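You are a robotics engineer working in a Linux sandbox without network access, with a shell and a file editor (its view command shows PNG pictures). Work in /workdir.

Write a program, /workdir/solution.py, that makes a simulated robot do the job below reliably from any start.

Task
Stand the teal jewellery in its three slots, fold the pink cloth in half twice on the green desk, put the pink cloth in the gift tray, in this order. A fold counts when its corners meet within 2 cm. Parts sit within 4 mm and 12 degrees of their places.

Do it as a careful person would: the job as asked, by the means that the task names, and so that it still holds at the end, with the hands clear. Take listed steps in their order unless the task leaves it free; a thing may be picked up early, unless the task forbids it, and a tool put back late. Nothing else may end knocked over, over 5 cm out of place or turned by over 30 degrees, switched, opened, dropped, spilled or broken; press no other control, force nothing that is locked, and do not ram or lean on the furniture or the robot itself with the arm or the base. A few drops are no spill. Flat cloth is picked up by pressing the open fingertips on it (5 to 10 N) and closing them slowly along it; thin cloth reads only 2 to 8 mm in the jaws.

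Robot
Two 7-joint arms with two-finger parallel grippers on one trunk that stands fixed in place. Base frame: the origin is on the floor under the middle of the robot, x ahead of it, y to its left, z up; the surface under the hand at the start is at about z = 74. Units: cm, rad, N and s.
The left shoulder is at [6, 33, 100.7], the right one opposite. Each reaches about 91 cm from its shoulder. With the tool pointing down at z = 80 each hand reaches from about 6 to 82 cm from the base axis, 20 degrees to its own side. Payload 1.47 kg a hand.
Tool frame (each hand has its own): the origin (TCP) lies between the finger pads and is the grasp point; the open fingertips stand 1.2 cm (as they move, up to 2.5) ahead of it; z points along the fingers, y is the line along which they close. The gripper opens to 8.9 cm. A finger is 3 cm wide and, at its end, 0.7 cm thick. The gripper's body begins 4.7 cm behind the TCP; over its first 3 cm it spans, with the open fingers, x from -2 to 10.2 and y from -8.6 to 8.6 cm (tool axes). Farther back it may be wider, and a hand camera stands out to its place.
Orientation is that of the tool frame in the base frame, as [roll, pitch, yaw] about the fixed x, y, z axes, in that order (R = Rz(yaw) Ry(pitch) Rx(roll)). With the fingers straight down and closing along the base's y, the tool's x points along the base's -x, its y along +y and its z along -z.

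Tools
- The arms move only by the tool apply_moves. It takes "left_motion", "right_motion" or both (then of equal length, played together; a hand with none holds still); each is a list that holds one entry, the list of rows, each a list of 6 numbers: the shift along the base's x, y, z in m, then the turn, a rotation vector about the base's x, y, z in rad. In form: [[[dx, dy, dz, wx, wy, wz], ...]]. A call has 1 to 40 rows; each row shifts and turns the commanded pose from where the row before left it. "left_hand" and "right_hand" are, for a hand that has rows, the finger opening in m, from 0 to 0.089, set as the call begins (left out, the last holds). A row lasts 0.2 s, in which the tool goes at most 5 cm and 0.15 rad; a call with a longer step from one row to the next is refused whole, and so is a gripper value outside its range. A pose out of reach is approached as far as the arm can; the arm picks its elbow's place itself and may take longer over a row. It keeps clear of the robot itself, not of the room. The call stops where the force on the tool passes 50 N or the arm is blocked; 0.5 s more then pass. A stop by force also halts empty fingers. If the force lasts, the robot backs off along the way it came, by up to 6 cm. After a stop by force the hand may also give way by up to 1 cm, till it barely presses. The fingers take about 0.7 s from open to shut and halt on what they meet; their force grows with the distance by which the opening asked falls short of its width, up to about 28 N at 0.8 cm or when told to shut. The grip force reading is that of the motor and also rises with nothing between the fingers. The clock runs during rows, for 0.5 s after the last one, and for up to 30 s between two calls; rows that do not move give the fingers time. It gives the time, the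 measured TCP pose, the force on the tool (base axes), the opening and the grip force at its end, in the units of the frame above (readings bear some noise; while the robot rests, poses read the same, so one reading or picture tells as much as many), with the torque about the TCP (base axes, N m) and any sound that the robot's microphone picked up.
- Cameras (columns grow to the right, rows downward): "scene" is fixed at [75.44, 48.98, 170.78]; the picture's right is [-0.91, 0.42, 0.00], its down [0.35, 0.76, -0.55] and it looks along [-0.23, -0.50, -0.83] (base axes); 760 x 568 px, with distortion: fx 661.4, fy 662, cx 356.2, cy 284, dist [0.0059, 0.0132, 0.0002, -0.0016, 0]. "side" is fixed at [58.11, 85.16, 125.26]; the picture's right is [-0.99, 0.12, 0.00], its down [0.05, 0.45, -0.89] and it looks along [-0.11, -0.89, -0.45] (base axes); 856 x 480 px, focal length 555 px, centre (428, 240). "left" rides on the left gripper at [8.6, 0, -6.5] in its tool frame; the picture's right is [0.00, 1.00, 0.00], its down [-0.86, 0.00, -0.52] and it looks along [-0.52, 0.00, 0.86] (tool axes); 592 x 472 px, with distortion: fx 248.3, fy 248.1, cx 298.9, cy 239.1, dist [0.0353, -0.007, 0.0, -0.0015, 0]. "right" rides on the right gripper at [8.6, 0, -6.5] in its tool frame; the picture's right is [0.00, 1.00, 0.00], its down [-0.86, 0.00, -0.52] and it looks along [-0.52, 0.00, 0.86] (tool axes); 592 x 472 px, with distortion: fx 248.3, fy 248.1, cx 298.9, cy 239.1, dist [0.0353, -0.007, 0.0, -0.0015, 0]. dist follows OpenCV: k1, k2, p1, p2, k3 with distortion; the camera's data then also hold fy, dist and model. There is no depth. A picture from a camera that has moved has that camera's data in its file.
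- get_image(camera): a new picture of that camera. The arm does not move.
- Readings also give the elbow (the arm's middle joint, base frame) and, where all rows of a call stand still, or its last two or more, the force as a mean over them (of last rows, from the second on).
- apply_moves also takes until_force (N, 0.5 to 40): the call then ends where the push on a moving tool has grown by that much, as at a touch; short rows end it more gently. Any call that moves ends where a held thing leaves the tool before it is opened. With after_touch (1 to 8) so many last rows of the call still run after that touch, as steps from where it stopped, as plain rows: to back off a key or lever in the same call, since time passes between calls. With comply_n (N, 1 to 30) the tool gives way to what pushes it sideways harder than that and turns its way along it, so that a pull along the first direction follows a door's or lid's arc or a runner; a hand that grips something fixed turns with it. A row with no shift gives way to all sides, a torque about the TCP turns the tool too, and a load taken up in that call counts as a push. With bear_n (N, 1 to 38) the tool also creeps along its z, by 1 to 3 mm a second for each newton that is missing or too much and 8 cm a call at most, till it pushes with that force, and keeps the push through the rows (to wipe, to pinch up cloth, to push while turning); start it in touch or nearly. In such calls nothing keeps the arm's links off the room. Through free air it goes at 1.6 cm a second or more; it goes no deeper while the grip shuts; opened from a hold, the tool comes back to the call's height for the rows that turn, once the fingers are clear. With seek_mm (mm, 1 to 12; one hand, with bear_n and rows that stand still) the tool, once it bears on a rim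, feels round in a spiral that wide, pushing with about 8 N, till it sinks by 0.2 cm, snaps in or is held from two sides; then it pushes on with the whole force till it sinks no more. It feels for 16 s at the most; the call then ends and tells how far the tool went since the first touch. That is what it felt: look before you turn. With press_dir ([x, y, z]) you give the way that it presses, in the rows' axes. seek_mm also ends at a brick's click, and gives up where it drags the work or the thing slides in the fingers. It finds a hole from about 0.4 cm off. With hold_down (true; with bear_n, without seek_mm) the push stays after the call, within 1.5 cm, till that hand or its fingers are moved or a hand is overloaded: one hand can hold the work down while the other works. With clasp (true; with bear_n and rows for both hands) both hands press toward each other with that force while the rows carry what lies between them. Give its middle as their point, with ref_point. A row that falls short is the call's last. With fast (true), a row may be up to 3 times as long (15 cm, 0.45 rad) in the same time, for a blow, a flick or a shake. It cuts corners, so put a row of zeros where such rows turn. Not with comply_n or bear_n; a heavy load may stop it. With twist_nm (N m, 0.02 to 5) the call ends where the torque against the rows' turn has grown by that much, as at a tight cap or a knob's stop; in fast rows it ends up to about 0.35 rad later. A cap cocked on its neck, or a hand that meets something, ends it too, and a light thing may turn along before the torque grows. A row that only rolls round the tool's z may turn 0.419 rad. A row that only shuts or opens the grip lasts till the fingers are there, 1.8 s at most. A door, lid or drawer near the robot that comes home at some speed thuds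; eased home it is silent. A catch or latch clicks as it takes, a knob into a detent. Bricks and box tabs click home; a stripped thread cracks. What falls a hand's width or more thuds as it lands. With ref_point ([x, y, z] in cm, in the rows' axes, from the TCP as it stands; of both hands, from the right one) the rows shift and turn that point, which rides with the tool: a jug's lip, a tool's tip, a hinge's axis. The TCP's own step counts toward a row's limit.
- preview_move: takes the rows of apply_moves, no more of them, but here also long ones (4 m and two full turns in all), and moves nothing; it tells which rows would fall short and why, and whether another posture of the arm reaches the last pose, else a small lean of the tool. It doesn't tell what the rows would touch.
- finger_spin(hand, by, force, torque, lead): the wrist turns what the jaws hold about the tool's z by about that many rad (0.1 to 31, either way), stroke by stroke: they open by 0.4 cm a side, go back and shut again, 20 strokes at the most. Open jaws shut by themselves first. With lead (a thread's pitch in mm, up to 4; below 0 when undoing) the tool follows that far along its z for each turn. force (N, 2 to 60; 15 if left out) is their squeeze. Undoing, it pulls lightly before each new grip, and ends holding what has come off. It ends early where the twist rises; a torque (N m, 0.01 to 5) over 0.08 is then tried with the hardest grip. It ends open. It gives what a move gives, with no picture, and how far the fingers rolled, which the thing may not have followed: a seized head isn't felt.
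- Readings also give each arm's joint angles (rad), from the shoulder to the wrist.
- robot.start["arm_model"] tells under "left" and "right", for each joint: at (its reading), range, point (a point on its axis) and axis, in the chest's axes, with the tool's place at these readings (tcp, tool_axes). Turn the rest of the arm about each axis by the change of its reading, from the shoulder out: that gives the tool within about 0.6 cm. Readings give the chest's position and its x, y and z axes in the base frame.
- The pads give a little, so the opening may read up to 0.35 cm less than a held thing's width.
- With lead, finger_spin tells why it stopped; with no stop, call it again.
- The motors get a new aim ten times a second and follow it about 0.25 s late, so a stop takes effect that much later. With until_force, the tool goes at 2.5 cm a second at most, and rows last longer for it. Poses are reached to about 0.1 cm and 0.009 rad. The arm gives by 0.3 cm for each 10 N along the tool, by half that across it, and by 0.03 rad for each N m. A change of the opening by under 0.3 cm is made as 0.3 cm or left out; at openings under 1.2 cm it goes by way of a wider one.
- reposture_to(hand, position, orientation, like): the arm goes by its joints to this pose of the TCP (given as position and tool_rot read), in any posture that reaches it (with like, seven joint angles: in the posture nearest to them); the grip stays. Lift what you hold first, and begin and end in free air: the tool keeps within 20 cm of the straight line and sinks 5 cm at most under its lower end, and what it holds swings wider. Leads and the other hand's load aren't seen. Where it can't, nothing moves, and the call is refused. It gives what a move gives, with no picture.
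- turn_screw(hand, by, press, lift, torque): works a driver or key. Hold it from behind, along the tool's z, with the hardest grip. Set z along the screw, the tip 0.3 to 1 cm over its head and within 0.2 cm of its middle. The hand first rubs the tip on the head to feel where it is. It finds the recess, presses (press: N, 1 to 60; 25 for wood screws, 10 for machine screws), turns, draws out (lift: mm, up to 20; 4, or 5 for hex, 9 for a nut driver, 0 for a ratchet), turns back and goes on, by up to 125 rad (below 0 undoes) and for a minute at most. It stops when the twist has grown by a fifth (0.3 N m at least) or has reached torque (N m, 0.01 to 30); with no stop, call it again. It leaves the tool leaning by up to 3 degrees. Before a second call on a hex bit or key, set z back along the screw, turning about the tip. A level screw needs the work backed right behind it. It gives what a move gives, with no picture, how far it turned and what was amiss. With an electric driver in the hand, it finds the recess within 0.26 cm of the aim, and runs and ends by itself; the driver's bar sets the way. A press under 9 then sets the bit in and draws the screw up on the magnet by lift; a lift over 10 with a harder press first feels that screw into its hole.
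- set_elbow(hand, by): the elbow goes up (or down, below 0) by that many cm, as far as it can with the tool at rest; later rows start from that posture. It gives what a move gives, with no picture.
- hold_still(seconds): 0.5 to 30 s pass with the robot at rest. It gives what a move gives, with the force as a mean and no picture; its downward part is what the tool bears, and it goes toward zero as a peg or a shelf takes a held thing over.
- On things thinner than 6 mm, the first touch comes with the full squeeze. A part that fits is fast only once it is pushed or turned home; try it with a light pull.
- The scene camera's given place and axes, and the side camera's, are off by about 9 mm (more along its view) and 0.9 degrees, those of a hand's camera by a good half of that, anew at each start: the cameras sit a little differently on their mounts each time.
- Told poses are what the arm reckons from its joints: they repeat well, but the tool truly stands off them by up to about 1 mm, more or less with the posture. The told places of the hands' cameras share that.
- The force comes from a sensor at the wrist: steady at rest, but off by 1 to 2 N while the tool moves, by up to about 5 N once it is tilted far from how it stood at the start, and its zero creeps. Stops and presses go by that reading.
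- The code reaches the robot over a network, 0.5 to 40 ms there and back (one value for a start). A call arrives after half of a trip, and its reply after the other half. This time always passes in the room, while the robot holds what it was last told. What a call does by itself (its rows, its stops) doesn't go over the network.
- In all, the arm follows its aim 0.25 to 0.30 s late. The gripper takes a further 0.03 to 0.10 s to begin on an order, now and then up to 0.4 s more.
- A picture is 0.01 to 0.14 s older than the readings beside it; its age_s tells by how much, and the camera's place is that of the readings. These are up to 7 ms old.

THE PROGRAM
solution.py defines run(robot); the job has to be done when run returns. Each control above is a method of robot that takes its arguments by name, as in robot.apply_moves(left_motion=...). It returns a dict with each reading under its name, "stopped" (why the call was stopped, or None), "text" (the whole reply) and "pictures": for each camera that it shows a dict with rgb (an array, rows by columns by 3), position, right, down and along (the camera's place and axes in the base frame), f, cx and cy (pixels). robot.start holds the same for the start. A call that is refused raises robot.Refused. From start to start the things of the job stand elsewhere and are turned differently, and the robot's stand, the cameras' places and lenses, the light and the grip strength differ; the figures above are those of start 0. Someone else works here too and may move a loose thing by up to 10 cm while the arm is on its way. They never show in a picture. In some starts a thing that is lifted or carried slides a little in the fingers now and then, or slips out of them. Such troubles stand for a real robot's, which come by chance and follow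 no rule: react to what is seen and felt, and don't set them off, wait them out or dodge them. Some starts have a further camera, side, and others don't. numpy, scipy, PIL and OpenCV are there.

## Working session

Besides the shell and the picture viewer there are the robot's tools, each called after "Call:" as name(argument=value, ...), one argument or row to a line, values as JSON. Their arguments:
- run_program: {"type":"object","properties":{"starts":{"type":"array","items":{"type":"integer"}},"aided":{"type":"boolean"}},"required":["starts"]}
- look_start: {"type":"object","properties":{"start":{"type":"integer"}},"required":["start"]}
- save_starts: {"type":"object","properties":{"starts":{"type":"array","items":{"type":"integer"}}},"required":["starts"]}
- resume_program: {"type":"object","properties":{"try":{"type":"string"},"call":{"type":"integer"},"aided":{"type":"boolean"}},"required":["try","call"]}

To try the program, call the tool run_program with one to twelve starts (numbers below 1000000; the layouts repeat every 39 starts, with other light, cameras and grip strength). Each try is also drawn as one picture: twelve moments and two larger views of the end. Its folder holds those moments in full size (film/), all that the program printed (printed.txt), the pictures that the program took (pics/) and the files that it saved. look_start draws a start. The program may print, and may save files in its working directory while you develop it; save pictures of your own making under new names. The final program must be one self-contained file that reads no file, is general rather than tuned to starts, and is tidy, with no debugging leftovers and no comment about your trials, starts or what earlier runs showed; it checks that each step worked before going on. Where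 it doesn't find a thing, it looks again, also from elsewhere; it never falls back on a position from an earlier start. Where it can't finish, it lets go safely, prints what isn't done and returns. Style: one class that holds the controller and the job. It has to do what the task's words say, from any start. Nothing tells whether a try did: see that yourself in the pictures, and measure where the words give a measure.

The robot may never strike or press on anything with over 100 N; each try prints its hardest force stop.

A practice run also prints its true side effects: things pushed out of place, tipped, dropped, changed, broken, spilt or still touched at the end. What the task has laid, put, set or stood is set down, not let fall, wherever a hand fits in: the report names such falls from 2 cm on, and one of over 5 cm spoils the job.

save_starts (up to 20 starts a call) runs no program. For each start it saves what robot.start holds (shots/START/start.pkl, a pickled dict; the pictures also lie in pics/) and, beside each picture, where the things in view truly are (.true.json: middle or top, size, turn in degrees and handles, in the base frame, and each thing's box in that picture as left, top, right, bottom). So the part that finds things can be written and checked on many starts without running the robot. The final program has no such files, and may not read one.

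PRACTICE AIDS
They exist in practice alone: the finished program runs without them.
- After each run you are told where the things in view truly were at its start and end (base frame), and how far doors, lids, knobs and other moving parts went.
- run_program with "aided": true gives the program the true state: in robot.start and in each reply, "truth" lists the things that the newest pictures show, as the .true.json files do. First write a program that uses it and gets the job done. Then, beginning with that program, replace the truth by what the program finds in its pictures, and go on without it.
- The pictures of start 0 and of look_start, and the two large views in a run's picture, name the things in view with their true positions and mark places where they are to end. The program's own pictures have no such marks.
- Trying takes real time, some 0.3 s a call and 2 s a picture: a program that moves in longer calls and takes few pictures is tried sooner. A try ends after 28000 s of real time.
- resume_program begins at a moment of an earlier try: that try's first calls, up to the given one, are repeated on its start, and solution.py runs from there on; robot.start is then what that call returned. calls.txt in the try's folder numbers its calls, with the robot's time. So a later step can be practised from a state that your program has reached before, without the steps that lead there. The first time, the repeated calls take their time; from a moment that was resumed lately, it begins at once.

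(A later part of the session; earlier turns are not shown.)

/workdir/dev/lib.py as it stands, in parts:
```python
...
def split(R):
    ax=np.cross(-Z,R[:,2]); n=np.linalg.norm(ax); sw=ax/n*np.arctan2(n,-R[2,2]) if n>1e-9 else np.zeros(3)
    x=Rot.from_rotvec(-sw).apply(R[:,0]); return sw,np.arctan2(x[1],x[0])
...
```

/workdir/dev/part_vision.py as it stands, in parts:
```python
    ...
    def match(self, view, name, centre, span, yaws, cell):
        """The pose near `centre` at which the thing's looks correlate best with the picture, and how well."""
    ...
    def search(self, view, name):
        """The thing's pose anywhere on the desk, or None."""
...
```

```bash
cd /workdir; for s in 213 215 216 217 220; do echo == $s; grep -n -i -E "force|block" runs/063_start$s/log.txt | cut -c1-230 | head -9; done; cat dev/tops.py
```

```text
== 213
32:     48.3 #27 apply r n15 [ 70.04 -29.21  79.52] F [0.2 0.2 0.3] w 0.68 28.1 q [-0.08  0.78  0.19  1.42 -0.16  0.95 -1.04] stopped in row 14 (right hand): the force on the tool changed by as mu
50:     73.9 #45 apply r n13 [ 71.99 -24.18  79.21] F [-0.2  0.2  0.5] w 1.01 23.0 q [-0.01  0.88  0.21  1.26 -0.19  1.02 -0.95] stopped in row 13 (right hand): the force on the tool changed by as mu
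68:    108.6 #63 apply r n16 [ 74.76 -17.22  82.91] F [-0.1  0.5  0.5] w 1.96 27.8 q [ 0.15  1.05  0.18  0.84 -0.17  1.26 -0.9 ] stopped in row 16 (right hand): the force on the tool changed by as mu
92:    144.4 #86 apply r n4 [ 46.08 -37.68  76.84] F [-1.4  0.5  0.5] w 6.0 27.2 q [ 0.38  0.2  -0.47  2.49  0.2   0.48  1.44] stopped in row 4 (right hand): the force on the tool changed by as muc
122:    175.3 #102 apply l n40 [ 49.87  28.09 106.95] F [ 0.  -2.7 -0.1] w 0.32 28.1 q [ 0.66 -0.15 -0.51  1.89 -0.07  1.38  0.1 ] stopped in row 3 (left hand): the force on the tool changed by as much
123:    175.3 #102 apply r n40 [ 48.74   8.38 106.89] F [-0.5  3.4 -0.5] w 0.36 28.2 q [ 0.9   0.19 -0.01  1.62 -0.39  1.1   1.09] stopped in row 3 (left hand): the force on the tool changed by as much
181:    241.2 #141 apply l n26 [62.89 22.2  91.33] F [0.9 1.8 0. ] w 8.83 0.1 q [-0.78  1.02  1.46  1.6  -0.99  1.43 -0.43] stopped in row 3 (right hand): the force on the tool passed its limit 
182:    241.2 #141 apply r n26 [57.63 10.95 88.7 ] F [-1.8  0.2 -1.8] w 7.6 0.1 q [ 0.45  0.8   0.42  1.19 -0.33  1.15 -2.09] stopped in row 3 (right hand): the force on the tool passed its limit 
206:    267.8 #153 apply l n40 [ 49.94  28.2  106.95] F [-0.1 -2.   0.1] w 0.36 6.8 q [ 0.29 -0.12 -0.17  1.88 -0.02  1.39  0.04] stopped in row 10 (left hand): the force on the tool changed by as muc
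== 215
32:     47.6 #27 apply r n15 [ 43.94 -33.68  79.64] F [0.1 0.2 0.5] w 0.67 27.5 q [ 0.14  0.03 -0.16  2.58  0.01  0.53  0.45] stopped in row 13 (right hand): the force on the tool changed by as mu
50:     73.6 #45 apply r n14 [ 48.67 -36.1   79.35] F [0.1 0.2 0.6] w 1.01 23.0 q [ 0.08  0.17 -0.15  2.4   0.04  0.56  0.38] stopped in row 13 (right hand): the force on the tool changed by as mu
84:    129.5 #78 apply r n16 [ 55.56 -39.61  83.03] F [-0.3  0.   0.9] w 1.96 27.7 q [ 0.02  0.29 -0.15  2.11  0.07  0.75  0.29] stopped in row 15 (right hand): the force on the tool changed by as mu
108:    162.6 #101 apply r n4 [ 68.75 -39.87  76.7 ] F [-0.2  0.5  1.1] w 5.99 27.2 q [-0.19  0.79  0.1   1.49 -0.1   0.86 -1.2 ] stopped in row 4 (right hand): the force on the tool changed by as muc
138:    194.9 #117 apply l n40 [ 45.    17.62 107.02] F [ 0.2 -2.   0.5] w 0.25 5.7 q [ 1.42 -0.35 -0.88  1.95 -0.27  1.42  1.73] stopped in row 4 (left hand): the force on the tool changed by as much
139:    194.9 #117 apply r n40 [ 45.39   3.73 107.09] F [-0.2  1.9  0.5] w 0.45 18.1 q [0.2  0.21 0.5  1.54 0.17 1.39 1.64] stopped in row 4 (left hand): the force on the tool changed by as much
149:    215.8 #126 apply r n3 [40.99 25.06 77.73] F [ 0.4 -0.1  2.7] w 0.45 17.9 q [ 0.82  0.98  0.34  1.17 -0.32  1.04  2.16] stopped in row 3 (right hand): the force on the tool changed by as muc
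166:    233.8 #136 apply l n3 [51.41 25.9  76.94] F [ 0.3 -0.3  0.9] w 4.65 0.0 q [ 2.09 -0.88 -1.89  2.2  -1.1   0.96  1.32] stopped in row 3 (right hand): the force on the tool changed by as muc
167:    233.8 #136 apply r n3 [42.31 21.84 77.33] F [ 0.2 -0.2  1.4] w 4.65 0.1 q [ 0.69  0.77  0.4   1.66 -0.85  0.61 -1.95] stopped in row 3 (right hand): the force on the tool changed by as muc
== 216
32:     47.6 #27 apply r n15 [ 50.83 -18.18  79.52] F [0.1 0.2 0.1] w 0.67 28.3 q [ 0.24  0.28  0.08  2.23 -0.04  0.62 -0.69] stopped in row 13 (right hand): the force on the tool changed by as mu
50:     72.0 #45 apply r n13 [ 48.16 -22.71  79.4 ] F [-0.2  0.6  0.8] w 0.99 23.6 q [ 0.13  0.19  0.1   2.38 -0.03  0.57 -0.78] stopped in row 13 (right hand): the force on the tool changed by as mu
68:     98.5 #63 apply r n17 [ 43.8  -29.99  82.72] F [0.2 0.4 0.4] w 1.97 27.8 q [ 0.03 -0.1   0.    2.64  0.31  0.52 -1.26] stopped in row 15 (right hand): the force on the tool changed by as mu
92:    128.8 #86 apply r n4 [ 68.63 -16.97  76.92] F [-0.7  0.2  0.8] w 6.0 26.9 q [-0.1   1.04  0.54  1.13 -0.38  1.22 -2.31] stopped in row 4 (right hand): the force on the tool changed by as muc
122:    163.0 #102 apply l n40 [ 59.98  22.97 107.51] F [-0.5 -2.   0.3] w 0.35 8.8 q [ 0.57  0.28 -0.47  1.41  0.13  1.48  0.14] stopped in row 20 (right hand): the force on the tool changed by as mu
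123:    163.0 #102 apply r n40 [ 60.05  -1.7  107.49] F [0.7 2.6 0. ] w 0.32 27.8 q [0.04 0.45 0.49 1.26 0.17 1.32 1.46] stopped in row 20 (right hand): the force on the tool changed by as mu
132:    174.3 #107 apply l n3 [39.49 22.59 77.31] F [-0.5 -0.5  0.2] w 0.35 8.3 q [ 0.78  0.03 -0.47  2.68  0.03  0.44  0.32] stopped in row 3 (right hand): the force on the tool changed by as muc
133:    174.3 #107 apply r n3 [39.48 -0.24 77.54] F [0.1 1.1 1.4] w 0.29 27.4 q [ 0.52  0.33  0.26  2.25 -0.15  0.58  1.89] stopped in row 3 (right hand): the force on the tool changed by as muc
164:    201.8 #122 apply l n27 [ 60.04  25.49 107.5 ] F [-0.4 -2.5  0.5] w 0.32 27.7 q [ 0.55  0.27 -0.5   1.43  0.14  1.48  0.05] stopped in row 7 (left hand): the force on the tool changed by as much
== 217
32:     53.6 #27 apply r n15 [ 64.66 -18.89  79.63] F [0.3 0.2 0.6] w 0.68 27.4 q [ 0.17  0.65  0.08  1.64 -0.07  0.85 -1.05] stopped in row 14 (right hand): the force on the tool changed by as mu
50:     76.0 #45 apply r n13 [ 63.4  -24.21  80.08] F [0.1 0.  0.1] w 0.99 23.2 q [ 0.03  0.56  0.12  1.79  0.02  0.77 -1.23] stopped in row 10 (right hand): the force on the tool changed by as mu
54:     80.2 #48 apply r n11 [ 63.38 -24.23  79.41] F [ 0.1 -0.2  0.4] w 0.99 23.3 q [ 0.03  0.57  0.12  1.79  0.02  0.76 -1.22] stopped in row 10 (right hand): the force on the tool changed by as mu
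78:    113.5 #73 apply r n16 [ 61.35 -32.87  82.61] F [0.3 0.  0.1] w 1.95 28.4 q [-0.33  0.44  0.24  1.93  0.36  0.76 -1.7 ] stopped in row 15 (right hand): the force on the tool changed by as mu
102:    148.2 #96 apply r n4 [ 70.4  -45.74  76.81] F [ 0.  -0.2 -0.4] w 6.01 28.2 q [-0.17  0.88 -0.04  1.33  0.04  0.94  0.06] stopped in row 4 (right hand): the force on the tool changed by as muc
121:    163.1 #107 apply l n3 [84.93 23.24 77.25] F [0.4 0.1 1.1] w 4.56 0.4 q [ 0.15  1.17 -0.07  0.94  0.17  0.61 -0.2 ] stopped in row 3 (left hand): the force on the tool changed by as much
122:    163.1 #107 apply r n3 [80.24  4.23 77.16] F [0.3 0.2 0.5] w 4.65 0.1 q [ 0.4   1.29  0.17  0.82 -0.49  0.47  0.47] stopped in row 3 (left hand): the force on the tool changed by as much
132:    179.8 #112 apply l n40 [ 59.    17.9  106.83] F [ 0.5 -1.7 -0.2] w 0.28 9.0 q [ 0.45 -0.07 -0.13  1.97 -0.2   0.83  0.44] stopped in row 9 (left hand): the force on the tool changed by as much
133:    179.8 #112 apply r n40 [ 58.92  -4.86 106.67] F [ 0.2  1.8 -0.3] w 0.37 4.3 q [ 0.07  0.    0.42  2.    0.05  0.53 -0.09] stopped in row 9 (left hand): the force on the tool changed by as much
== 220
32:     52.2 #27 apply r n15 [ 42.8  -40.53  79.45] F [-0.1 -0.1  0.3] w 0.68 21.6 q [-0.06  0.03 -0.14  2.59  0.    0.53  1.07] stopped in row 14 (right hand): the force on the tool changed by as mu
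50:     82.3 #45 apply r n13 [ 44.41 -45.65  79.32] F [-0.3  0.1  0.2] w 1.01 18.5 q [-0.08  0.12 -0.23  2.48  0.04  0.55  0.92] stopped in row 12 (right hand): the force on the tool changed by as mu
68:    113.2 #63 apply r n17 [ 46.67 -52.82  82.87] F [-0.1 -0.2  0.4] w 1.96 21.9 q [-0.17  0.16 -0.29  2.29  0.07  0.7   0.76] stopped in row 16 (right hand): the force on the tool changed by as mu
92:    141.2 #86 apply r n5 [ 41.94 -28.55  76.67] F [ 0.1 -0.1 -0.5] w 5.99 21.4 q [-0.15  0.08  0.26  2.64 -0.04  0.41  0.06] stopped in row 5 (right hand): the force on the tool changed by as muc
122:    170.2 #102 apply l n40 [ 39.81   9.15 107.12] F [-0.6 -3.8  0.2] w 0.23 22.4 q [ 0.57 -0.23  0.04  1.98  0.01  1.38  0.61] stopped in row 3 (left hand): the force on the tool changed by as much
123:    170.2 #102 apply r n40 [ 39.83  -9.13 107.22] F [ 1.1  3.1 -0.4] w 0.29 3.4 q [-0.19 -0.3   0.69  1.97  0.19  1.41  0.45] stopped in row 3 (left hand): the force on the tool changed by as much
164:    211.8 #122 apply l n40 [ 39.29   8.32 106.78] F [ 0.  -3.4  0. ] w 0.2 21.8 q [ 0.39 -0.23  0.21  1.98  0.05  1.38  0.53] stopped in row 3 (right hand): the force on the tool changed by as muc
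165:    211.8 #122 apply r n40 [ 40.32  -8.66 107.15] F [0.3 2.9 0. ] w 0.2 21.7 q [-0.29 -0.38  0.78  2.01  0.23  1.33  0.47] stopped in row 3 (right hand): the force on the tool changed by as muc
174:    222.5 #127 apply l n3 [60.9   8.1  77.17] F [ 0.3 -0.5  1.4] w 0.2 22.3 q [ 0.28  0.69  0.17  1.65 -0.14  0.81  0.45] stopped in row 3 (right hand): the force on the tool changed by as muc
"""tops.py cols dir...: the top views of the given tries, one block of rows per try"""
import sys,glob,cv2,numpy as np
cols=int(sys.argv[1]); rows=[]
for pat in sys.argv[2:]:
  pat,*sl=pat.split(':'); sl=slice(*[int(s) if s else None for s in sl]) if sl else slice(None)
  for d in sorted(glob.glob(f'/workdir/runs/{pat}*')):
    fs=sorted(glob.glob(d+'/c*_top.jpg'),key=lambda f:int(f.split('/')[-1][1:-8]))[sl]
    W=min(1600//cols,400); ims=[]
    for f in fs:
        im=cv2.resize(cv2.imread(f),(W,W),interpolation=cv2.INTER_AREA); cv2.putText(im,d.split('start')[1]+' '+f.split('/')[-1][:-8],(3,14),0,0.45,(0,255,255),1); ims.append(im)
    while len(ims)%cols: ims.append(ims[0]*0)
    rows+=[np.hstack(ims[i:i+cols]) for i in range(0,len(ims),cols)]
cv2.imwrite('/workdir/view/a.png',np.vstack(rows))
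```

```bash
cd /workdir; python3 - <<'E'
import re,glob
from collections import Counter
for f in sorted(glob.glob('runs/063_*/log.txt')):
    out=[];cur=''
    for l in open(f):
        if l.startswith('   ') and ' apply ' in l: continue
        w=l.split()
        if len(w)<3: continue
        k=w[2]
        if k=='TOP': out.append(cur+f' >{w[4]}'); cur=''
        elif k=='pair': cur+='P'+w[4][0]
        elif k=='hem': cur+='H'
        elif k=='mend': cur+='M'
        elif k=='PINCH': cur+='['+('L' if 'left' in l else '')+('R' if 'right' in l else '')+']'
        elif k=='span': cur+='s'+str(round(float(w[3])))
    print(f[14:17],' | '.join(out))
E
```

```text
105  >0.17 | P3[LR]s22 >0.89 | P3[LR]s22 >0.93 | M >0.94 | H[LR]s24 >0.23 | P3[LR]s19 >0.29 | P4[LR]s12 >0.22 | P3[LR]s32 >0.29 | P3[LR]s22 >0.74 | P4[LR]s17 >0.82 | [L] >0.3 | P4[LR]s21 >0.56 | P4[L][R]s17 >0.71 | P4[LR]s16 >0.78
130  >0.23 | P3[LR]s17 >0.49 | P4[LR]s16 >0.59 | P3[LR]s11 >0.25 | P4[LR]s15 >0.28 | P3[LR]s14 >0.35 | [L] >0.3 | P4[LR]s11 >0.21 | P3[LR]s20 >0.31 | P4[LR]s14 >0.27 | [R] >0.25 | P4[LR]s12 >0.23 | P4[LR]s10 >0.27
131  >0.21 | P4[LR]s29 >0.38 | P4[LR]s18 >0.67 | P4[LR]s22 >0.7 | P3[LR]s19 >0.87 | P4[LR]s19 >0.98 | [LR] >0.5 | [LR] >0.3 | P4[LR]s11 >0.37 | P3[LR]s11 >0.28 | P3[LR]s20 >0.34 | P3[LR]s20 >0.38 | [L] >0.36
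212  >0.23 | P3[LR]s29 >0.47 | P4[L][R]s19 >0.49 | P3[LR] >0.22 | P3[LR]s5 >0.27 | [L] >0.36 | P3[LR]s20 >0.85 | H[LR]s22 >0.82 | P4[LR]s14 >0.34 | P4[LR]s20 >0.54 | P3[L][R]s22 >0.87 | P4[LR] >0.38 | P3[LR]s20 >0.71
213  >0.24 | P4[LR]s19 >0.42 | P3[][L][] >0.25 | P3[LR]s19 >0.39 | P4[LR]s14 >0.24 | [L] >0.31 | P3[LR]s21 >0.37 | P3[LR]s16 >0.32 | P3[LR]s15 >0.56 | P3[LR]s12 >0.33 | P4[LR]s18 >0.38 | P4[LR]s13 >0.33 | [L] >0.33
214  >0.17 | P3[LR]s20 >0.41 | P4[L][] >0.22 | P3[LR]s5 >0.36 | P3[LR]s25 >0.45 | [L] >0.44 | P4[LR]s24 >0.73 | P3[LR]s23 >0.68 | P3[R][L]s20 >0.91 | H[LR]s25 >0.83 | H[LR]s14 >0.52 | P4[LR]s16 >0.65 | P4[LR]s19 >0.89
215  >0.22 | P4[LR]s13 >0.21 | P3[LR]s1 >0.3 | P4[LR]s12 >0.24 | P3[LR]s30 >0.45 | P4[LR]s16 >0.79 | P4[LR]s16 >0.9 | H[LR]s26 >0.35 | P4[LR]s19 >0.52 | P3[LR] >0.36 | P3[LR]s17 >0.55 | P4[LR]s0 >0.4
216  >0.2 | P4[LR]s23 >0.28 | P3[LR]s28 >0.41 | P4[LR]s13 >0.43 | P4[LR]s11 >0.32 | P4[LR]s17 >0.34 | [L] >0.32 | P3[LR]s26 >0.35 | P3[LR]s29 >0.43 | P3[LR]s25 >0.38 | P3[LR]s16 >0.36 | P4[LR]s2 >0.23 | [L] >0.29 | P4[LR] >0.28
217  >0.2 | P3[LR]s21 >0.51 | P4[LR]s18 >0.54 | P4[LR] >0.27 | P4[LR]s17 >0.4 | [R] >0.36 | P4[LR]s22 >0.51 | P4[LR]s19 >0.83 | P4[LR]s16 >0.87 | P3[][][R] >0.21 | [R] >0.32 | P3[LR]s13 >0.23 | P3[LR]s-2 >0.16 | P3[LR]s6 >0.24
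218  >0.2 | P3[LR]s22 >0.41 | P3[LR]s22 >0.47 | P3[LR]s20 >0.69 | P3[LR]s21 >0.97 | [LR] >0.48 | [LR] >0.25 |  >0.26 |  >0.27 |  >0.26 | [R] >0.27 | P4[LR]s11 >0.19 | P3[LR]s13 >0.37 | P3[LR]s25 >0.45 | P3[LR]s19 >0.45 | P3[LR]s26 >0.51
219  >0.25 | P3[LR]s17 >0.72 | P3[R][L]s20 >0.94 | [LR] >0.49 | [LR] >0.23 |  >0.26 |  >0.29 |  >0.29 | [R] >0.18 | [L] >0.25 | P3[LR]s17 >0.18 | [R] >0.28 | P3[LR]s17 >0.39 | P3[LR]s20 >0.66 | P4[LR]s15 >0.34 | P3[LR]s22 >0.84
220  >0.3 | P3[LR]s17 >0.8 | P3[LR]s16 >0.79 | P4[LR]s19 >0.8 | H[LR] >0.29 | P3[LR]s22 >0.3 | P4[LR]s18 >0.79 | P3[LR]s22 >0.97 | [LR] >0.49 | P3[LR]s18 >0.61 | P3[LR]s25 >0.67 | P3[LR]s20 >0.96 | [LR] >0.49 | P4[LR]s20 >0.49 | P4[LR]s19 >0.42
```

```bash
cd /workdir; python3 dev/tops.py 7 063_start105 063_start216 063_start212
```

```text
(no output)
```

View /workdir/view/a.png

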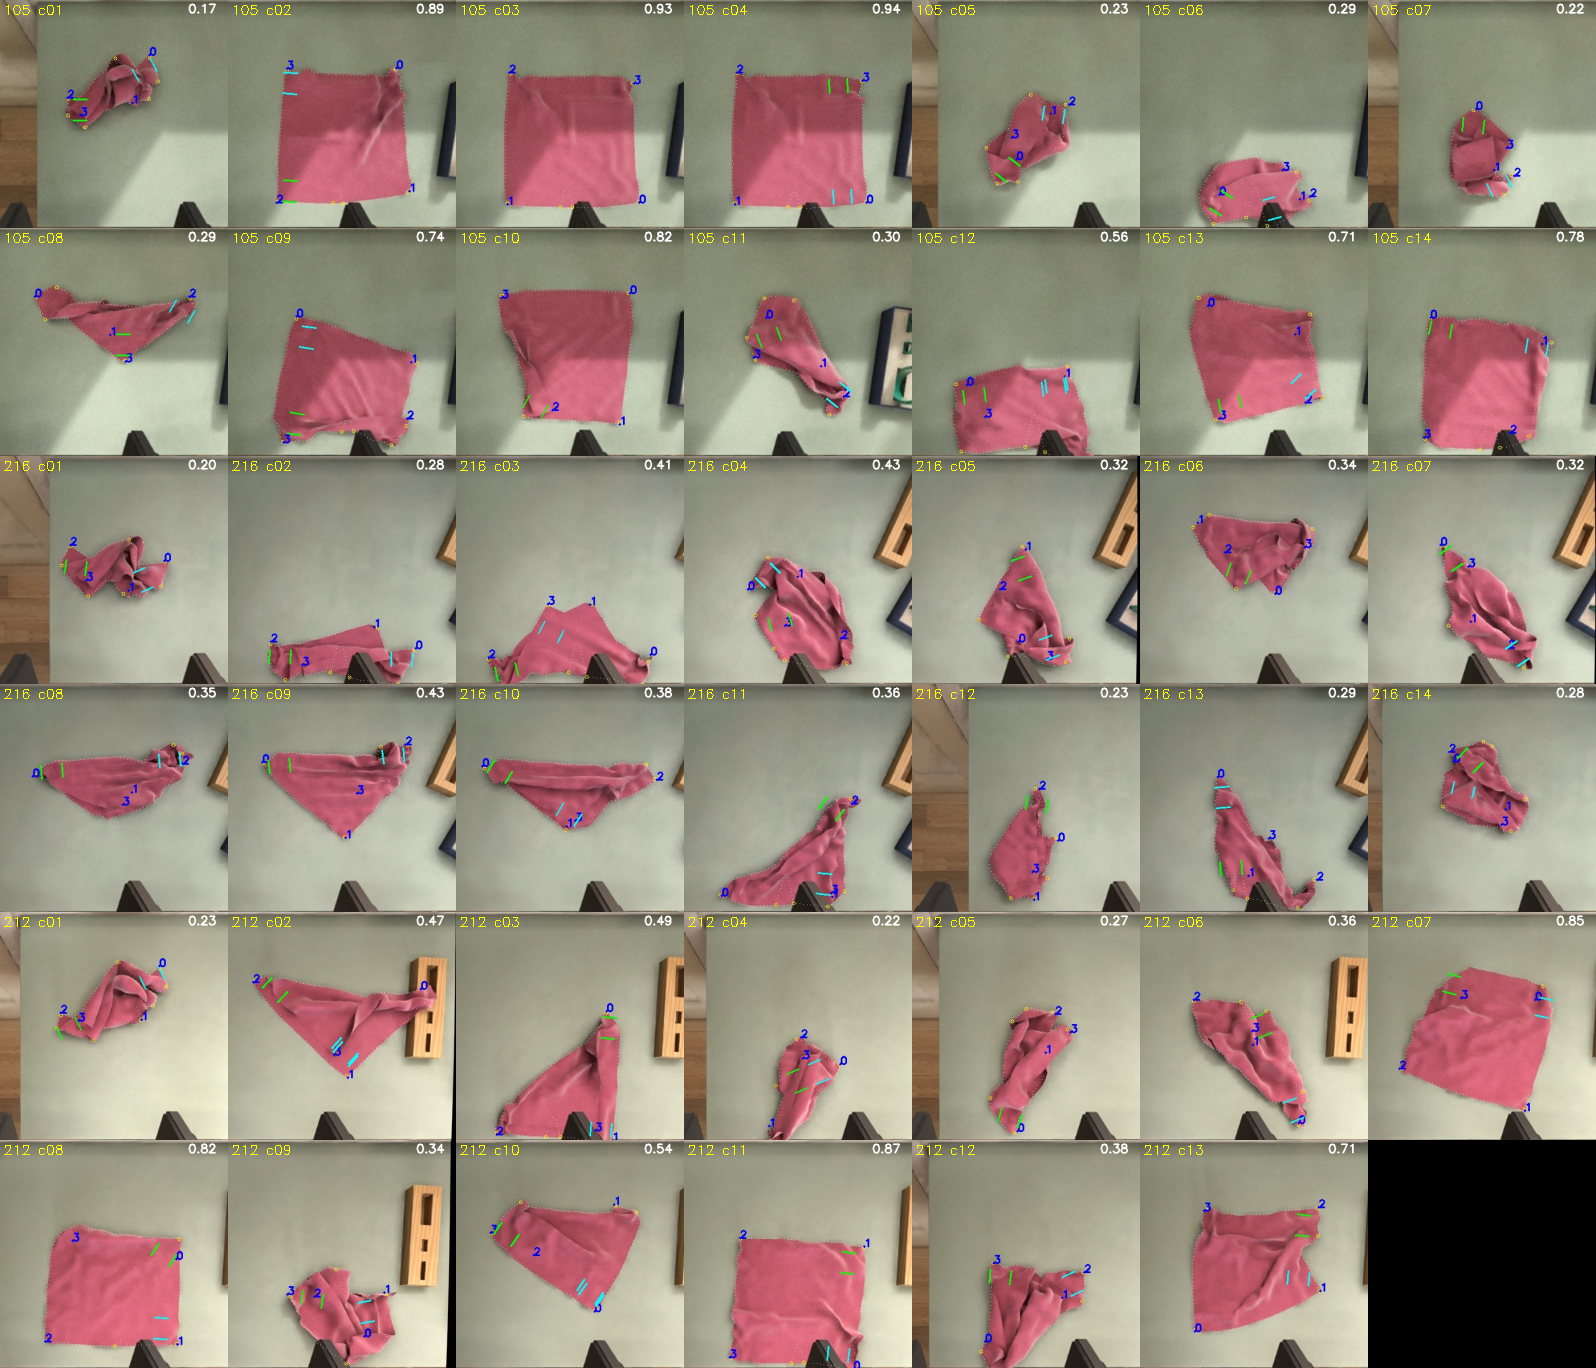

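```bash
cd /workdir; cat > dev/seg.py <<'E'
"""seg.py RUN k [k2]: log between TOP k and TOP k+1, compact"""
import sys,re,glob
f=glob.glob(f'/workdir/runs/{sys.argv[1]}*/log.txt')[0]; k=int(sys.argv[2]); k2=int(sys.argv[3]) if len(sys.argv)>3 else k+1
on=False
for l in open(f):
    m=re.search(r'TOP (\d+)',l)
    if m and int(m[1])==k: on=True
    if on and ' pic ' not in l:
        l=l.replace('stopped in row','STOP').replace('apply ','').replace('the force on the tool changed by as much','touch')
        if '-q' not in sys.argv: l=re.sub(r' q \[.*?\]','',l)
        print(re.sub(r' +',' ',l).strip()[:150])
    if m and int(m[1])==k2: break
E
python3 dev/seg.py 063_start105 4 | head -42; echo; python3 dev/seg.py 063_start212 8 | sed -n '8,40p'
```

```text
233.4 #143 TOP 4 0.94 [[30.5, -6.9, 74.2], [30.2, 22.0, 74.1], [59.1, 21.6, 74.1], [57.3, -6.0, 74.3]] [28.9, 28.9, 27.7, 26.8, 40.4, 39.0]
233.4 #143 NEAT 0 [-0.01 -0.31 -1.65 -0.84] [0.95 1.01 1.09 0.5 ]
233.4 #143 hem 1
240.9 #144 l n27 [56.64 -0.55 85.67] F [ 0. -0.4 -0.3] w 4.03 0.1
240.9 #144 r n27 [27.78 -1.83 85.51] F [-0.2 0.3 0. ] w 4.0 0.0
242.2 #145 l n3 [56.14 -0.66 81.38] F [-0.1 -0.6 -0.1] w 4.03 0.0
242.2 #145 r n3 [31.91 -1.55 81.46] F [-0.3 -0.2 -0.4] w 4.0 0.0
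243.9 #146 l n2 [56. -0.66 77.75] F [ 0. -0.5 -0.3] w 4.03 0.0
243.9 #146 r n2 [31.87 -1.48 77.77] F [-0.2 0.2 0.1] w 4.0 0.1
245.0 #147 l n3 [56.03 -0.62 76.59] F [ 0. -0.6 -0.5] w 4.03 0.1
245.0 #147 r n3 [31.91 -1.61 76.69] F [-0.3 0.4 -0.1] w 4.0 0.1
246.1 #148 l n3 [56.16 -0.72 76.52] F [-1.1 -0.5 8.2] w 4.03 0.8
246.1 #148 r n3 [32. -1.46 76.53] F [ 0.4 -0.4 7.9] w 4.07 1.4
251.6 #149 l n1 [56.28 -0.67 76.6 ] F [-0.8 0.7 8.4] w 0.3 2.7
251.6 #149 r n1 [31.97 -1.41 76.6 ] F [-0.9 -0.2 7.8] w 0.33 3.9
252.9 #150 l n4 [56.03 -0.63 78.44] F [ 0. -0.1 -0.4] w 0.18 27.3
252.9 #150 r n4 [31.85 -1.57 78.57] F [-0.2 0.3 0. ] w 0.22 2.2
252.9 #150 PINCH ['left', 'right'] 0.18 0.22
261.5 #151 l n40 [ 45.19 13.34 102.94] F [-13.8 -22.2 0.2] w 0.18 26.9
261.5 #151 r n40 [ 32.02 -3.91 103.47] F [13.8 21.7 -0.8] w 0.3 26.6
267.5 #152 l n27 [ 35.21 20.22 103.19] F [ 0.7 -35. -0.4] w 0.15 26.7
267.5 #152 r n27 [ 34.47 -1.07 103.5 ] F [-0.7 34.8 -0.1] w 0.18 27.0
268.1 #153 l n32 [ 35.17 21.74 102.99] F [ 0.2 -0.6 0. ] w 0.0 21.8 STOP 1 (left hand): the held thing left the tool; the comman
268.1 #153 r n32 [ 34.98 -2.95 103.05] F [-0.2 0.5 -0.3] w 0.18 27.0 STOP 1 (left hand): the held thing left the tool; the comman
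268.1 #153 span 23.88 [ 0.2 -0.6 0. ] [-0.2 0.5 -0.3]
269.2 #154 l n1 [ 35.17 21.74 102.99] F [ 0.1 -0.8 -0.3] w 4.0 0.0
272.7 #155 l n15 [ 34.04 48.06 104. ] F [ 0.1 -0.6 -0.3] w 4.0 0.1
275.9 #156 r n13 [ 35.03 -2.97 116.51] F [ 0.1 0.5 -0.6] w 0.18 27.0
278.7 #157 r n11 [ 60.86 -1.48 115.25] F [-0.2 0. -0.4] w 0.18 26.9
279.7 #158 peek [[65.4, -2.3, 110.6], [61.2, -2.2, 92.7], [62.3, -0.7, 80.0], [63.7, 6.7, 89.5]] [ 61.91 -0.85 113.07 0.44]
285.6 #159 r n27 [38.34 21.28 78.95] F [-0.1 0. -0.4] w 0.18 26.7
286.8 #160 r n3 [35.92 23.28 77.74] F [0.3 0.1 0.3] w 0.18 27.0
287.9 #161 r n3 [36.05 23.23 76.75] F [0. 0.3 1.8] w 0.18 26.8
289.0 #162 r n3 [36.04 23.23 76.7 ] F [0. 0.4 3.3] w 0.18 26.8
290.1 #163 r n3 [33.75 22.36 76.57] F [ 0.4 -0.1 0.9] w 5.0 0.4
291.2 #164 r n3 [33.69 22.33 83.43] F [-0.1 0.1 -0.6] w 4.96 0.0
294.5 #165 l n14 [ 34.96 23.26 104. ] F [ 0.1 -0.8 -0.4] w 8.88 0.2
294.5 #165 r n14 [ 35.11 -4.66 104.04] F [-0.1 0.4 0.1] w 8.88 0.1
294.5 #167 TOP 5 0.23 [[40.1, 21.3, 75.6], [50.1, 13.7, 76.0], [52.1, 9.8, 74.2], [44.8, 22.3, 74.2]] [12.6, 4.4, 14.5, 4.8, 16.6, 10.1]

473.0 #255 l n2 [59.72 1.55 77.73] F [ 0.5 -0.1 0. ] w 4.61 0.0
473.0 #255 r n2 [43.58 2. 77.73] F [-0.2 0.5 0.7] w 4.63 0.1
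474.1 #256 l n3 [59.72 1.49 76.7 ] F [ 0.5 -0.1 0.4] w 4.61 0.1
474.1 #256 r n3 [43.59 2.11 76.69] F [-0.8 -0.1 0.6] w 4.63 0.1
475.3 #257 l n3 [59.87 1.38 76.47] F [-1. 1.4 8.2] w 4.63 1.2
475.3 #257 r n3 [43.68 2.2 76.48] F [-1.3 -1.1 8.8] w 4.68 1.5
480.8 #258 l n1 [59.47 1.11 76.62] F [-6. -1.1 7.8] w 0.28 12.5
480.8 #258 r n1 [44.23 2.21 76.61] F [ 6. -0.2 7.2] w 0.41 6.4
482.0 #259 l n3 [59.21 1.31 78.28] F [-6.2 -0.5 -0.1] w 0.28 12.5
482.0 #259 r n3 [44.04 2.04 78.52] F [6.1 0.7 0.2] w 0.36 5.7
482.0 #259 PINCH ['left', 'right'] 0.28 0.36
489.1 #260 l n28 [ 45.39 18.22 107.17] F [ 0.6 -3.1 -0.2] w 0.28 12.8
489.1 #260 r n28 [ 44.47 3.21 106.99] F [-0.7 3.5 0.6] w 0.2 27.8
490.2 #261 l n40 [ 45.35 18.26 107.16] F [ 0.5 -2.6 -0.3] w 0.28 12.5 STOP 3 (left hand): touch
490.2 #261 r n40 [ 44.46 3.23 106.97] F [-1. 2.7 0.3] w 0.2 28.2 STOP 3 (left hand): touch
490.2 #261 span 14.22 [ 0.5 -2.6 -0.3] [-1. 2.7 0.3]
491.8 #262 r n3 [ 44.5 3.12 107.02] F [-0.6 0.3 0.6] w 4.0 0.0
492.5 #263 r n1 [ 44.5 3.12 107.02] F [-0.4 0.4 0.7] w 4.0 0.0
495.9 #264 r n14 [ 33.96 -45.96 104. ] F [-0.6 0.5 0.5] w 4.0 0.1
499.6 #265 l n15 [ 45.45 18.32 116.55] F [ 0.6 0. -0.2] w 0.28 12.7
503.1 #266 l n11 [ 70.86 24.75 115.23] F [ 0.5 0.2 -0.5] w 0.28 12.4
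504.2 #267 peek [[72.7, 24.2, 111.6], [73.1, 21.4, 96.3], [67.3, 23.2, 84.2], [74.7, 26.6, 89.3]] [ 71.91 24.6 112.97 0.42]
510.7 #268 l n30 [43.22 -1.4 79.02] F [ 0.6 -0.4 0.2] w 0.28 12.2
511.7 #269 l n2 [40.88 -3.37 77.74] F [0.6 0.2 0.1] w 0.28 12.2
513.0 #270 l n3 [41.05 -3.43 77.31] F [0.5 0.1 1. ] w 0.28 11.9 STOP 3 (left hand): touch
514.1 #271 l n3 [41.02 -3.44 77.2 ] F [0.2 0.3 2.5] w 0.28 12.1
515.5 #272 l n4 [38.92 -2.25 76.96] F [ 0.7 -0.2 0.2] w 5.0 0.1
517.4 #273 l n3 [38.99 -2.28 83.91] F [ 0.3 -0.1 -0.2] w 5.0 0.1
521.3 #274 l n13 [ 45.02 24.63 103.93] F [ 0.5 0.1 -0.1] w 8.88 0.1
521.3 #274 r n13 [ 45.02 -3.5 103.97] F [-0.7 0.4 0.9] w 8.83 0.0
521.3 #276 TOP 9 0.34 [[41.8, -3.5, 75.0], [51.4, -7.9, 77.5], [50.6, 7.5, 74.1], [51.0, 13.4, 76.4]] [10.6, 15.4, 5.9, 19.2, 14.1, 21.3]
```

```bash
cd /workdir; cat > dev/t_out.py <<'E'
"""outcome of each spread by what the hands truly held (from the hang peek)"""
import re,glob,sys,ast,numpy as np
from collections import defaultdict
R=defaultdict(list)
for f in sorted(glob.glob(f'/workdir/runs/{sys.argv[1]}*/log.txt')):
    prev=None;cur={}
    for l in open(f):
        w=l.split()
        if len(w)<3 or w[2] in('apply','repos'): continue
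        if w[2]=='TOP':
            a=float(w[4]) if w[4]!='None' else 0
            if prev is not None and 'peek' in cur and 'kind' in cur:
                C,H=cur['peek']
                if len(H)==2:
                    near=[tuple(np.flatnonzero(np.linalg.norm(C-h[:3],axis=1)<7)) for h in H]
                    n=sorted(map(len,near))
                    t='none' if n==[0,0] else 'one' if n==[0,1] else 'multi' if n[1]>1 else 'adj' if (near[0][0]-near[1][0])%2 else 'diag'
                    comb=H[0][2]>99.5 and 0
                    R[(prev>0.6,t)].append(f"{prev:.2f}>{a:.2f}{cur['kind']}{'c' if H[0][0]<FRONT+15 else 'd'}")
                else: R[(prev>0.6,'single')].append(f"{prev:.2f}>{a:.2f}")
            prev=a;cur={}
        elif w[2]=='mount': FRONT=float(re.search(r"'desk': array\(\[ *([\d.]+)",l)[1])-25
        elif w[2]=='pair': cur['kind']='P'+w[4][0]
        elif w[2]=='hem': cur['kind']='H'
        elif w[2]=='peek' and 'peek' not in cur:
            m=re.match(r'.*peek (\[\[.*?\]\])(.*)',l); C=np.array(ast.literal_eval(m[1])); H=[np.array(x.split(),float) for x in re.findall(r'\[([^\]]*)\]',m[2])]
            cur['peek']=(C,H)
for k in sorted(R): print(k,len(R[k]),' '.join(x.replace('0.','.') for x in R[k]))
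E
python3 dev/t_out.py 063; for s in 213 215 216 217 220; do echo == $s; grep -E "passed its|blocked" runs/063_start$s/log.txt | sed 's/  */ /g' | cut -c1-150 | head -8; done
```

```text
(False, 'adj') 23 .17>.89P3c .29>.74P3d .30>.56P4d .56>.71P4c .49>.59P4d .38>.67P4c .36>.85P3c .54>.87P3d .38>.71P3c .32>.56P3c .52>.65P4c .45>.79P4d .35>.52P4d .36>.55P3c .51>.83P4d .20>.41P3d .47>.69P3d .45>.45P3d .25>.72P3c .39>.66P3c .34>.84P3c .30>.80P3c .30>.79P4d
(False, 'diag') 17 .22>.29P3c .21>.38P4d .23>.47P3c .34>.54P4c .25>.39P3c .37>.32P3d .33>.38P4c .36>.45P3c .24>.45P3c .28>.41P3d .32>.35P3c .35>.43P3c .43>.38P3c .27>.40P4c .37>.45P3c .45>.51P3c .29>.30P3c
(False, 'multi') 17 .23>.29P3d .25>.28P4c .21>.31P3d .28>.34P3c .34>.38P3d .47>.49P4d .24>.42P4c .17>.41P3d .20>.28P4d .32>.34P4c .38>.36P3d .20>.51P3c .51>.54P4c .41>.47P3c .28>.39P3d .49>.61P3c .49>.42P4d
(False, 'none') 1 .49>.49P4c
(False, 'one') 5 .23>.49P3c .31>.37P3c .44>.73P4c .36>.51P4c .25>.18P3d
(False, 'single') 32 .29>.22 .59>.25 .28>.35 .30>.21 .31>.27 .25>.23 .23>.27 .30>.37 .37>.28 .49>.22 .22>.27 .42>.25 .39>.24 .56>.33 .38>.33 .41>.22 .22>.36 .22>.21 .21>.30 .30>.24 .52>.36 .55>.40 .41>.43 .43>.32 .36>.23 .29>.28 .54>.27 .32>.23 .23>.16 .16>.24 .27>.19 .19>.37
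(True, 'adj') 18 .89>.93P3c .74>.82P4c .71>.78P4d .67>.70P4c .70>.87P3c .87>.98P4c .85>.82Hc .68>.91P3d .91>.83Hc .65>.89P4c .79>.90P4c .83>.87P4c .69>.97P3c .72>.94P3c .80>.79P3c .79>.80P4c .79>.97P3c .67>.96P3c
(True, 'one') 2 .73>.68P3c .61>.67P3d
(True, 'single') 8 .94>.23 .82>.34 .87>.38 .83>.52 .90>.35 .87>.21 .66>.34 .80>.29
== 213
 241.2 #141 apply l n26 [62.89 22.2 91.33] F [0.9 1.8 0. ] w 8.83 0.1 q [-0.78 1.02 1.46 1.6 -0.99 1.43 -0.43] stopped in row 3 (right hand): the forc
 241.2 #141 apply r n26 [57.63 10.95 88.7 ] F [-1.8 0.2 -1.8] w 7.6 0.1 q [ 0.45 0.8 0.42 1.19 -0.33 1.15 -2.09] stopped in row 3 (right hand): the fo
== 215
 251.7 #141 apply l n27 [ 48.64 20.79 108.22] F [2.2 4.4 0.1] w 0.25 28.3 q [ 1.93 -0.35 -1.36 1.72 -0.4 1.62 1.57] stopped in row 6 (right hand): the
 251.7 #141 apply r n27 [ 37.9 18.15 108.69] F [0.3 1.9 0.8] w 0.17 28.0 q [ 0.64 0.13 0.44 1.68 -0.22 0.97 0.91] stopped in row 6 (right hand): the f
== 216
 690.8 #359 apply l n40 [ 41.4 13.24 104.37] F [-1.6 1. -5.1] w 0.23 27.5 q [ 1.02 -0.14 -0.38 1.95 -0.21 1.49 0.34] stopped in row 40 (left hand): th
 690.8 #359 apply r n40 [56.16 8.94 98.23] F [ 2.9 4.1 -4.8] w 0.0 22.3 q [ 0.59 0.96 0.46 0.58 -0.46 1.76 -0.29] stopped in row 40 (left hand): the f
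 691.4 #360 apply r n1 [55.65 10.19 99.1 ] F [0.8 0.6 0.6] w 4.0 0.3 q [ 0.59 0.93 0.47 0.61 -0.45 1.73 -0.3 ] stopped in row 1 (left hand): the arm w
 693.0 #361 apply r n16 [50.99 -0.09 97.68] F [ 0.5 -6.9 2.3] w 4.0 0.0 q [ 0.31 0.53 0.51 1.33 -0.3 1.56 -0.07] stopped in row 5 (right hand): the fo
 694.7 #362 apply l n14 [38.87 9.84 93.21] F [-3.4 1.4 2.2] w 0.23 27.8 q [ 1.02 -0.23 -0.35 2.39 -0.2 0.93 0.17] stopped in row 7 (left hand): the fo
 696.4 #363 apply l n17 [43.11 13.02 94.86] F [-5.8 2. 1.6] w 0.23 28.1 q [ 0.94 -0.27 -0.34 2.4 -0.38 0.86 0.04] stopped in row 6 (right hand): the f
== 217
 626.0 #354 apply l n32 [ 70.61 19.49 105.13] F [-0.2 -0.3 2.4] w 0.28 8.1 q [ 2.96 -0.88 -2.07 0.79 -0.86 1.7 0.17] stopped in row 3 (right hand): th
 626.0 #354 apply r n32 [ 57.24 19.79 107.47] F [-3.3 2.2 -0.8] w 0.28 27.8 q [ 0.82 0.8 0.01 0.69 -0.09 1.31 0.58] stopped in row 3 (right hand): the
 630.2 #358 apply l n13 [ 63.2 25.1 102.24] F [13.7 11.3 3.6] w 4.0 0.1 q [ 2.57 -0.74 -1.94 1.23 -0.66 1.68 0.25] stopped in row 4 (right hand): the 
 631.8 #359 apply r n14 [ 55.73 23.68 103.68] F [-2.2 0. 4.3] w 0.28 27.3 q [ 0.87 0.68 0.01 1.07 -0.14 0.93 0.6 ] stopped in row 6 (right hand): the 
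 635.6 #362 apply r n30 [ 60.88 15.57 102.36] F [-0.9 -0.5 1.9] w 0.28 28.2 q [ 0.74 0.53 0. 1.37 -0.15 0.71 0.45] stopped in row 5 (left hand): the f
 638.3 #363 apply r n11 [60.18 20.89 88.71] F [ 0.9 -1.4 -0.1] w 0.28 27.9 q [ 0.83 0.86 -0.04 1.13 -0.13 0.77 0.7 ] stopped in row 11 (right hand): t
 672.2 #379 apply l n40 [ 72.36 20.95 105.45] F [18.4 1.5 -4. ] w 0.31 9.3 q [0.11 0.69 0.09 0.85 0. 1.47 0.38] stopped in row 38 (left hand): the for
 672.2 #379 apply r n40 [ 62.5 13.26 106.37] F [-15.3 -9.4 5.2] w 0.37 28.2 q [ 0.7 0.89 -0.04 0.52 0.01 1.44 -0.47] stopped in row 38 (left hand): th
== 220
 294.1 #162 apply l n28 [44.97 11.61 85.66] F [ 0.3 -0.4 0.3] w 0.2 21.6 q [ 1.31 0.09 -0.77 2.32 -0.07 0.74 0.15] stopped in row 23 (right hand): the
 294.1 #162 apply r n28 [62.48 6.88 87. ] F [-0.3 -0.3 -0.2] w 0.0 17.9 q [-2.13 -0.88 2.56 1.18 0.32 1.08 0.89] stopped in row 23 (right hand): the f
 294.6 #163 apply r n1 [62.32 7.26 87.07] F [ 0.3 -0.3 -0.3] w 3.89 0.1 q [-2.13 -0.88 2.56 1.18 0.32 1.08 0.89] stopped in row 1 (right hand): the ar
 295.2 #164 apply r n16 [62.33 7.25 87.08] F [-0.1 -0.4 -0.3] w 4.0 0.1 q [-2.13 -0.88 2.56 1.18 0.32 1.08 0.89] stopped in row 1 (left hand): the arm
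 296.1 #165 apply l n11 [45.06 12.01 85.68] F [ 0.2 -0.3 0.1] w 0.2 21.8 q [ 1.31 0.08 -0.78 2.33 -0.08 0.73 0.17] stopped in row 1 (left hand): the a
 297.2 #166 apply l n15 [46.69 12.07 88.25] F [ 0.2 -0.4 0.2] w 0.2 21.8 q [ 1.29 0.03 -0.78 2.31 -0.14 0.73 0.18] stopped in row 3 (left hand): the a
 306.3 #175 apply l n10 [40.7 6.59 93.89] F [-3.5 -3.2 1.1] w 8.84 0.0 q [ 2.67 0.63 -1.94 2.47 0.36 0.68 -0.11] stopped in row 6 (left hand): the for
 306.3 #175 apply r n10 [54.46 0.68 95.66] F [-2.6 -3.3 -1.4] w 8.87 0.0 q [-1.82 -0.44 2.39 1.68 0.04 1.01 0.96] stopped in row 6 (left hand): the fo
```

```bash
cd /workdir; for s in 131 218 219 220; do echo == $s; awk '/R first_fold begin/{on=1} /pair/{on=0} on' runs/063_start$s/log.txt | grep -E " R | NEAT|PINCH|ridge|TOP" | sed 's/  */ /g; s/TOP \([0-9]*\) \([0-9.]*\) \[\[.*\]\] /TOP \1 \2 /' | grep -v "end True\|begin" | cut -c1-140 | head -16; done; python3 dev/tops.py 6 063_start131:5:8 063_start218:4:8 063_start219:2:6 063_start220:7:14
```

```text
== 131
 401.7 #219 PINCH ['left', 'right'] 0.23 0.23
 419.9 #227 TOP 7 0.5 [28.8, 0.5, 28.8, 0.6, 29.3, 28.3]
 419.9 #227 NEAT 1 [-0.16 0.34 -0.09 1.01] [1.53 0.79 0.32 1.21]
 419.9 #227 R V 1.2
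 436.1 #234 PINCH ['left', 'right'] 0.21 0.23
 453.4 #242 TOP 8 0.3 [1.6, 7.0, 1.0, 9.2, 8.5, 7.7]
 453.4 #242 NEAT 2 [ 2.74 2.18 -0.69 2.14] [2.46 2.26 0.31 0.45]
 453.4 #242 NEAT 1 [ 2.74 -12.42 -0.69 -12.46] [2.46 2.26 0.31 0.45]
 453.4 #242 NEAT 0 [-11.86 -12.42 -15.29 -12.46] [2.46 2.26 0.31 0.45]
== 218
 307.6 #184 PINCH ['left', 'right'] 0.25 0.25
 327.9 #193 TOP 6 0.48 [1.1, 29.5, 0.3, 28.1, 28.4, 29.2]
 327.9 #193 NEAT 1 [-0.53 0.35 -0.31 0.09] [1.61 0.25 0.24 0.84]
 327.9 #193 R V 1.9
 344.4 #200 PINCH ['left', 'right'] 0.29 0.32
 362.8 #208 TOP 7 0.25 [0.4, 0.8, 0.5, 0.9, 0.4, 1.3]
 362.8 #208 NEAT 2 [ 0.52 -0. -0.45 0.32] [0.43 0.61 0.26 0.59]
 362.8 #208 R V 2.0
 375.6 #214 ridge 0.29
 402.1 #226 TOP 8 0.26 [0.8, 0.3, 0.3, 0.4, 0.5, 0.4]
 402.1 #226 NEAT 2 [0.6 0.14 0.28 0.63] [0.8 0.72 0.74 0.82]
 405.2 #229 TOP 9 0.27 [0.8, 0.3, 0.3, 0.4, 0.5, 0.4]
 407.5 #232 TOP 10 0.26 [0.8, 0.3, 0.3, 0.4, 0.5, 0.4]
 407.5 #232 NEAT 0 [-14.71 -13.45 -15.22 -14.04] [0.34 0.57 0.43 0.22]
 423.1 #240 PINCH ['right'] 0.47
 447.9 #254 TOP 11 0.27 [7.4, 0.6, 2.4, 8.4, 6.8, 2.0]
== 219
 256.5 #153 PINCH ['left', 'right'] 0.23 0.2
 274.4 #161 TOP 4 0.49 [28.8, 0.6, 28.5, 0.8, 29.2, 28.1]
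 274.4 #161 NEAT 1 [-0.08 -0.25 -0.17 0.04] [0.66 0.24 0.23 0.8 ]
 274.4 #161 R V 0.5
 292.5 #168 PINCH ['left', 'right'] 0.23 0.35
 310.1 #176 TOP 5 0.23 [2.7, 1.8, 0.4, 1.0, 1.1, 1.7]
 310.1 #176 NEAT 2 [ 0.21 -0.79 -0.49 -0.79] [0.57 0.39 0.54 0.51]
 310.1 #176 R V 2.0
 323.1 #182 ridge 0.59
 352.1 #194 TOP 6 0.26 [1.3, 1.5, 0.3, 1.1, 1.3, 1.3]
 352.1 #194 NEAT 2 [ 1.44 -0.31 -0.11 0.76] [1.16 1.08 0.86 0.74]
 354.8 #197 TOP 7 0.29 [1.3, 1.5, 0.3, 1.1, 1.3, 1.3]
 357.2 #200 TOP 8 0.29 [1.3, 1.5, 0.3, 1.1, 1.3, 1.3]
 357.2 #200 NEAT 0 [-12.84 -13.91 -14.36 -12.69] [1.12 0.8 0.4 0.51]
 370.8 #208 PINCH ['right'] 0.43
 396.0 #222 TOP 9 0.18 [10.3, 2.5, 6.8, 1.4, 8.1, 8.9]
== 220
 444.3 #246 PINCH ['left', 'right'] 0.2 0.23
 462.9 #254 TOP 9 0.49 [1.2, 29.2, 1.8, 28.7, 30.3, 27.6]
 462.9 #254 NEAT 1 [ 0.14 0.24 -0.35 1.02] [2.97 0.41 0.31 0.66]
 462.9 #254 NEAT 0 [-14.46 0.24 -14.95 1.02] [2.97 0.41 0.31 0.66]
 599.5 #321 PINCH ['left', 'right'] 0.2 0.23
 622.6 #330 TOP 13 0.49 [1.5, 29.0, 1.2, 29.3, 30.5, 27.8]
 622.6 #330 NEAT 1 [-1.07 0.42 -0.09 1.24] [2.18 0.23 0.22 0.73]
 622.6 #330 NEAT 0 [-15.67 0.42 -14.69 1.24] [2.18 0.23 0.22 0.73]
```

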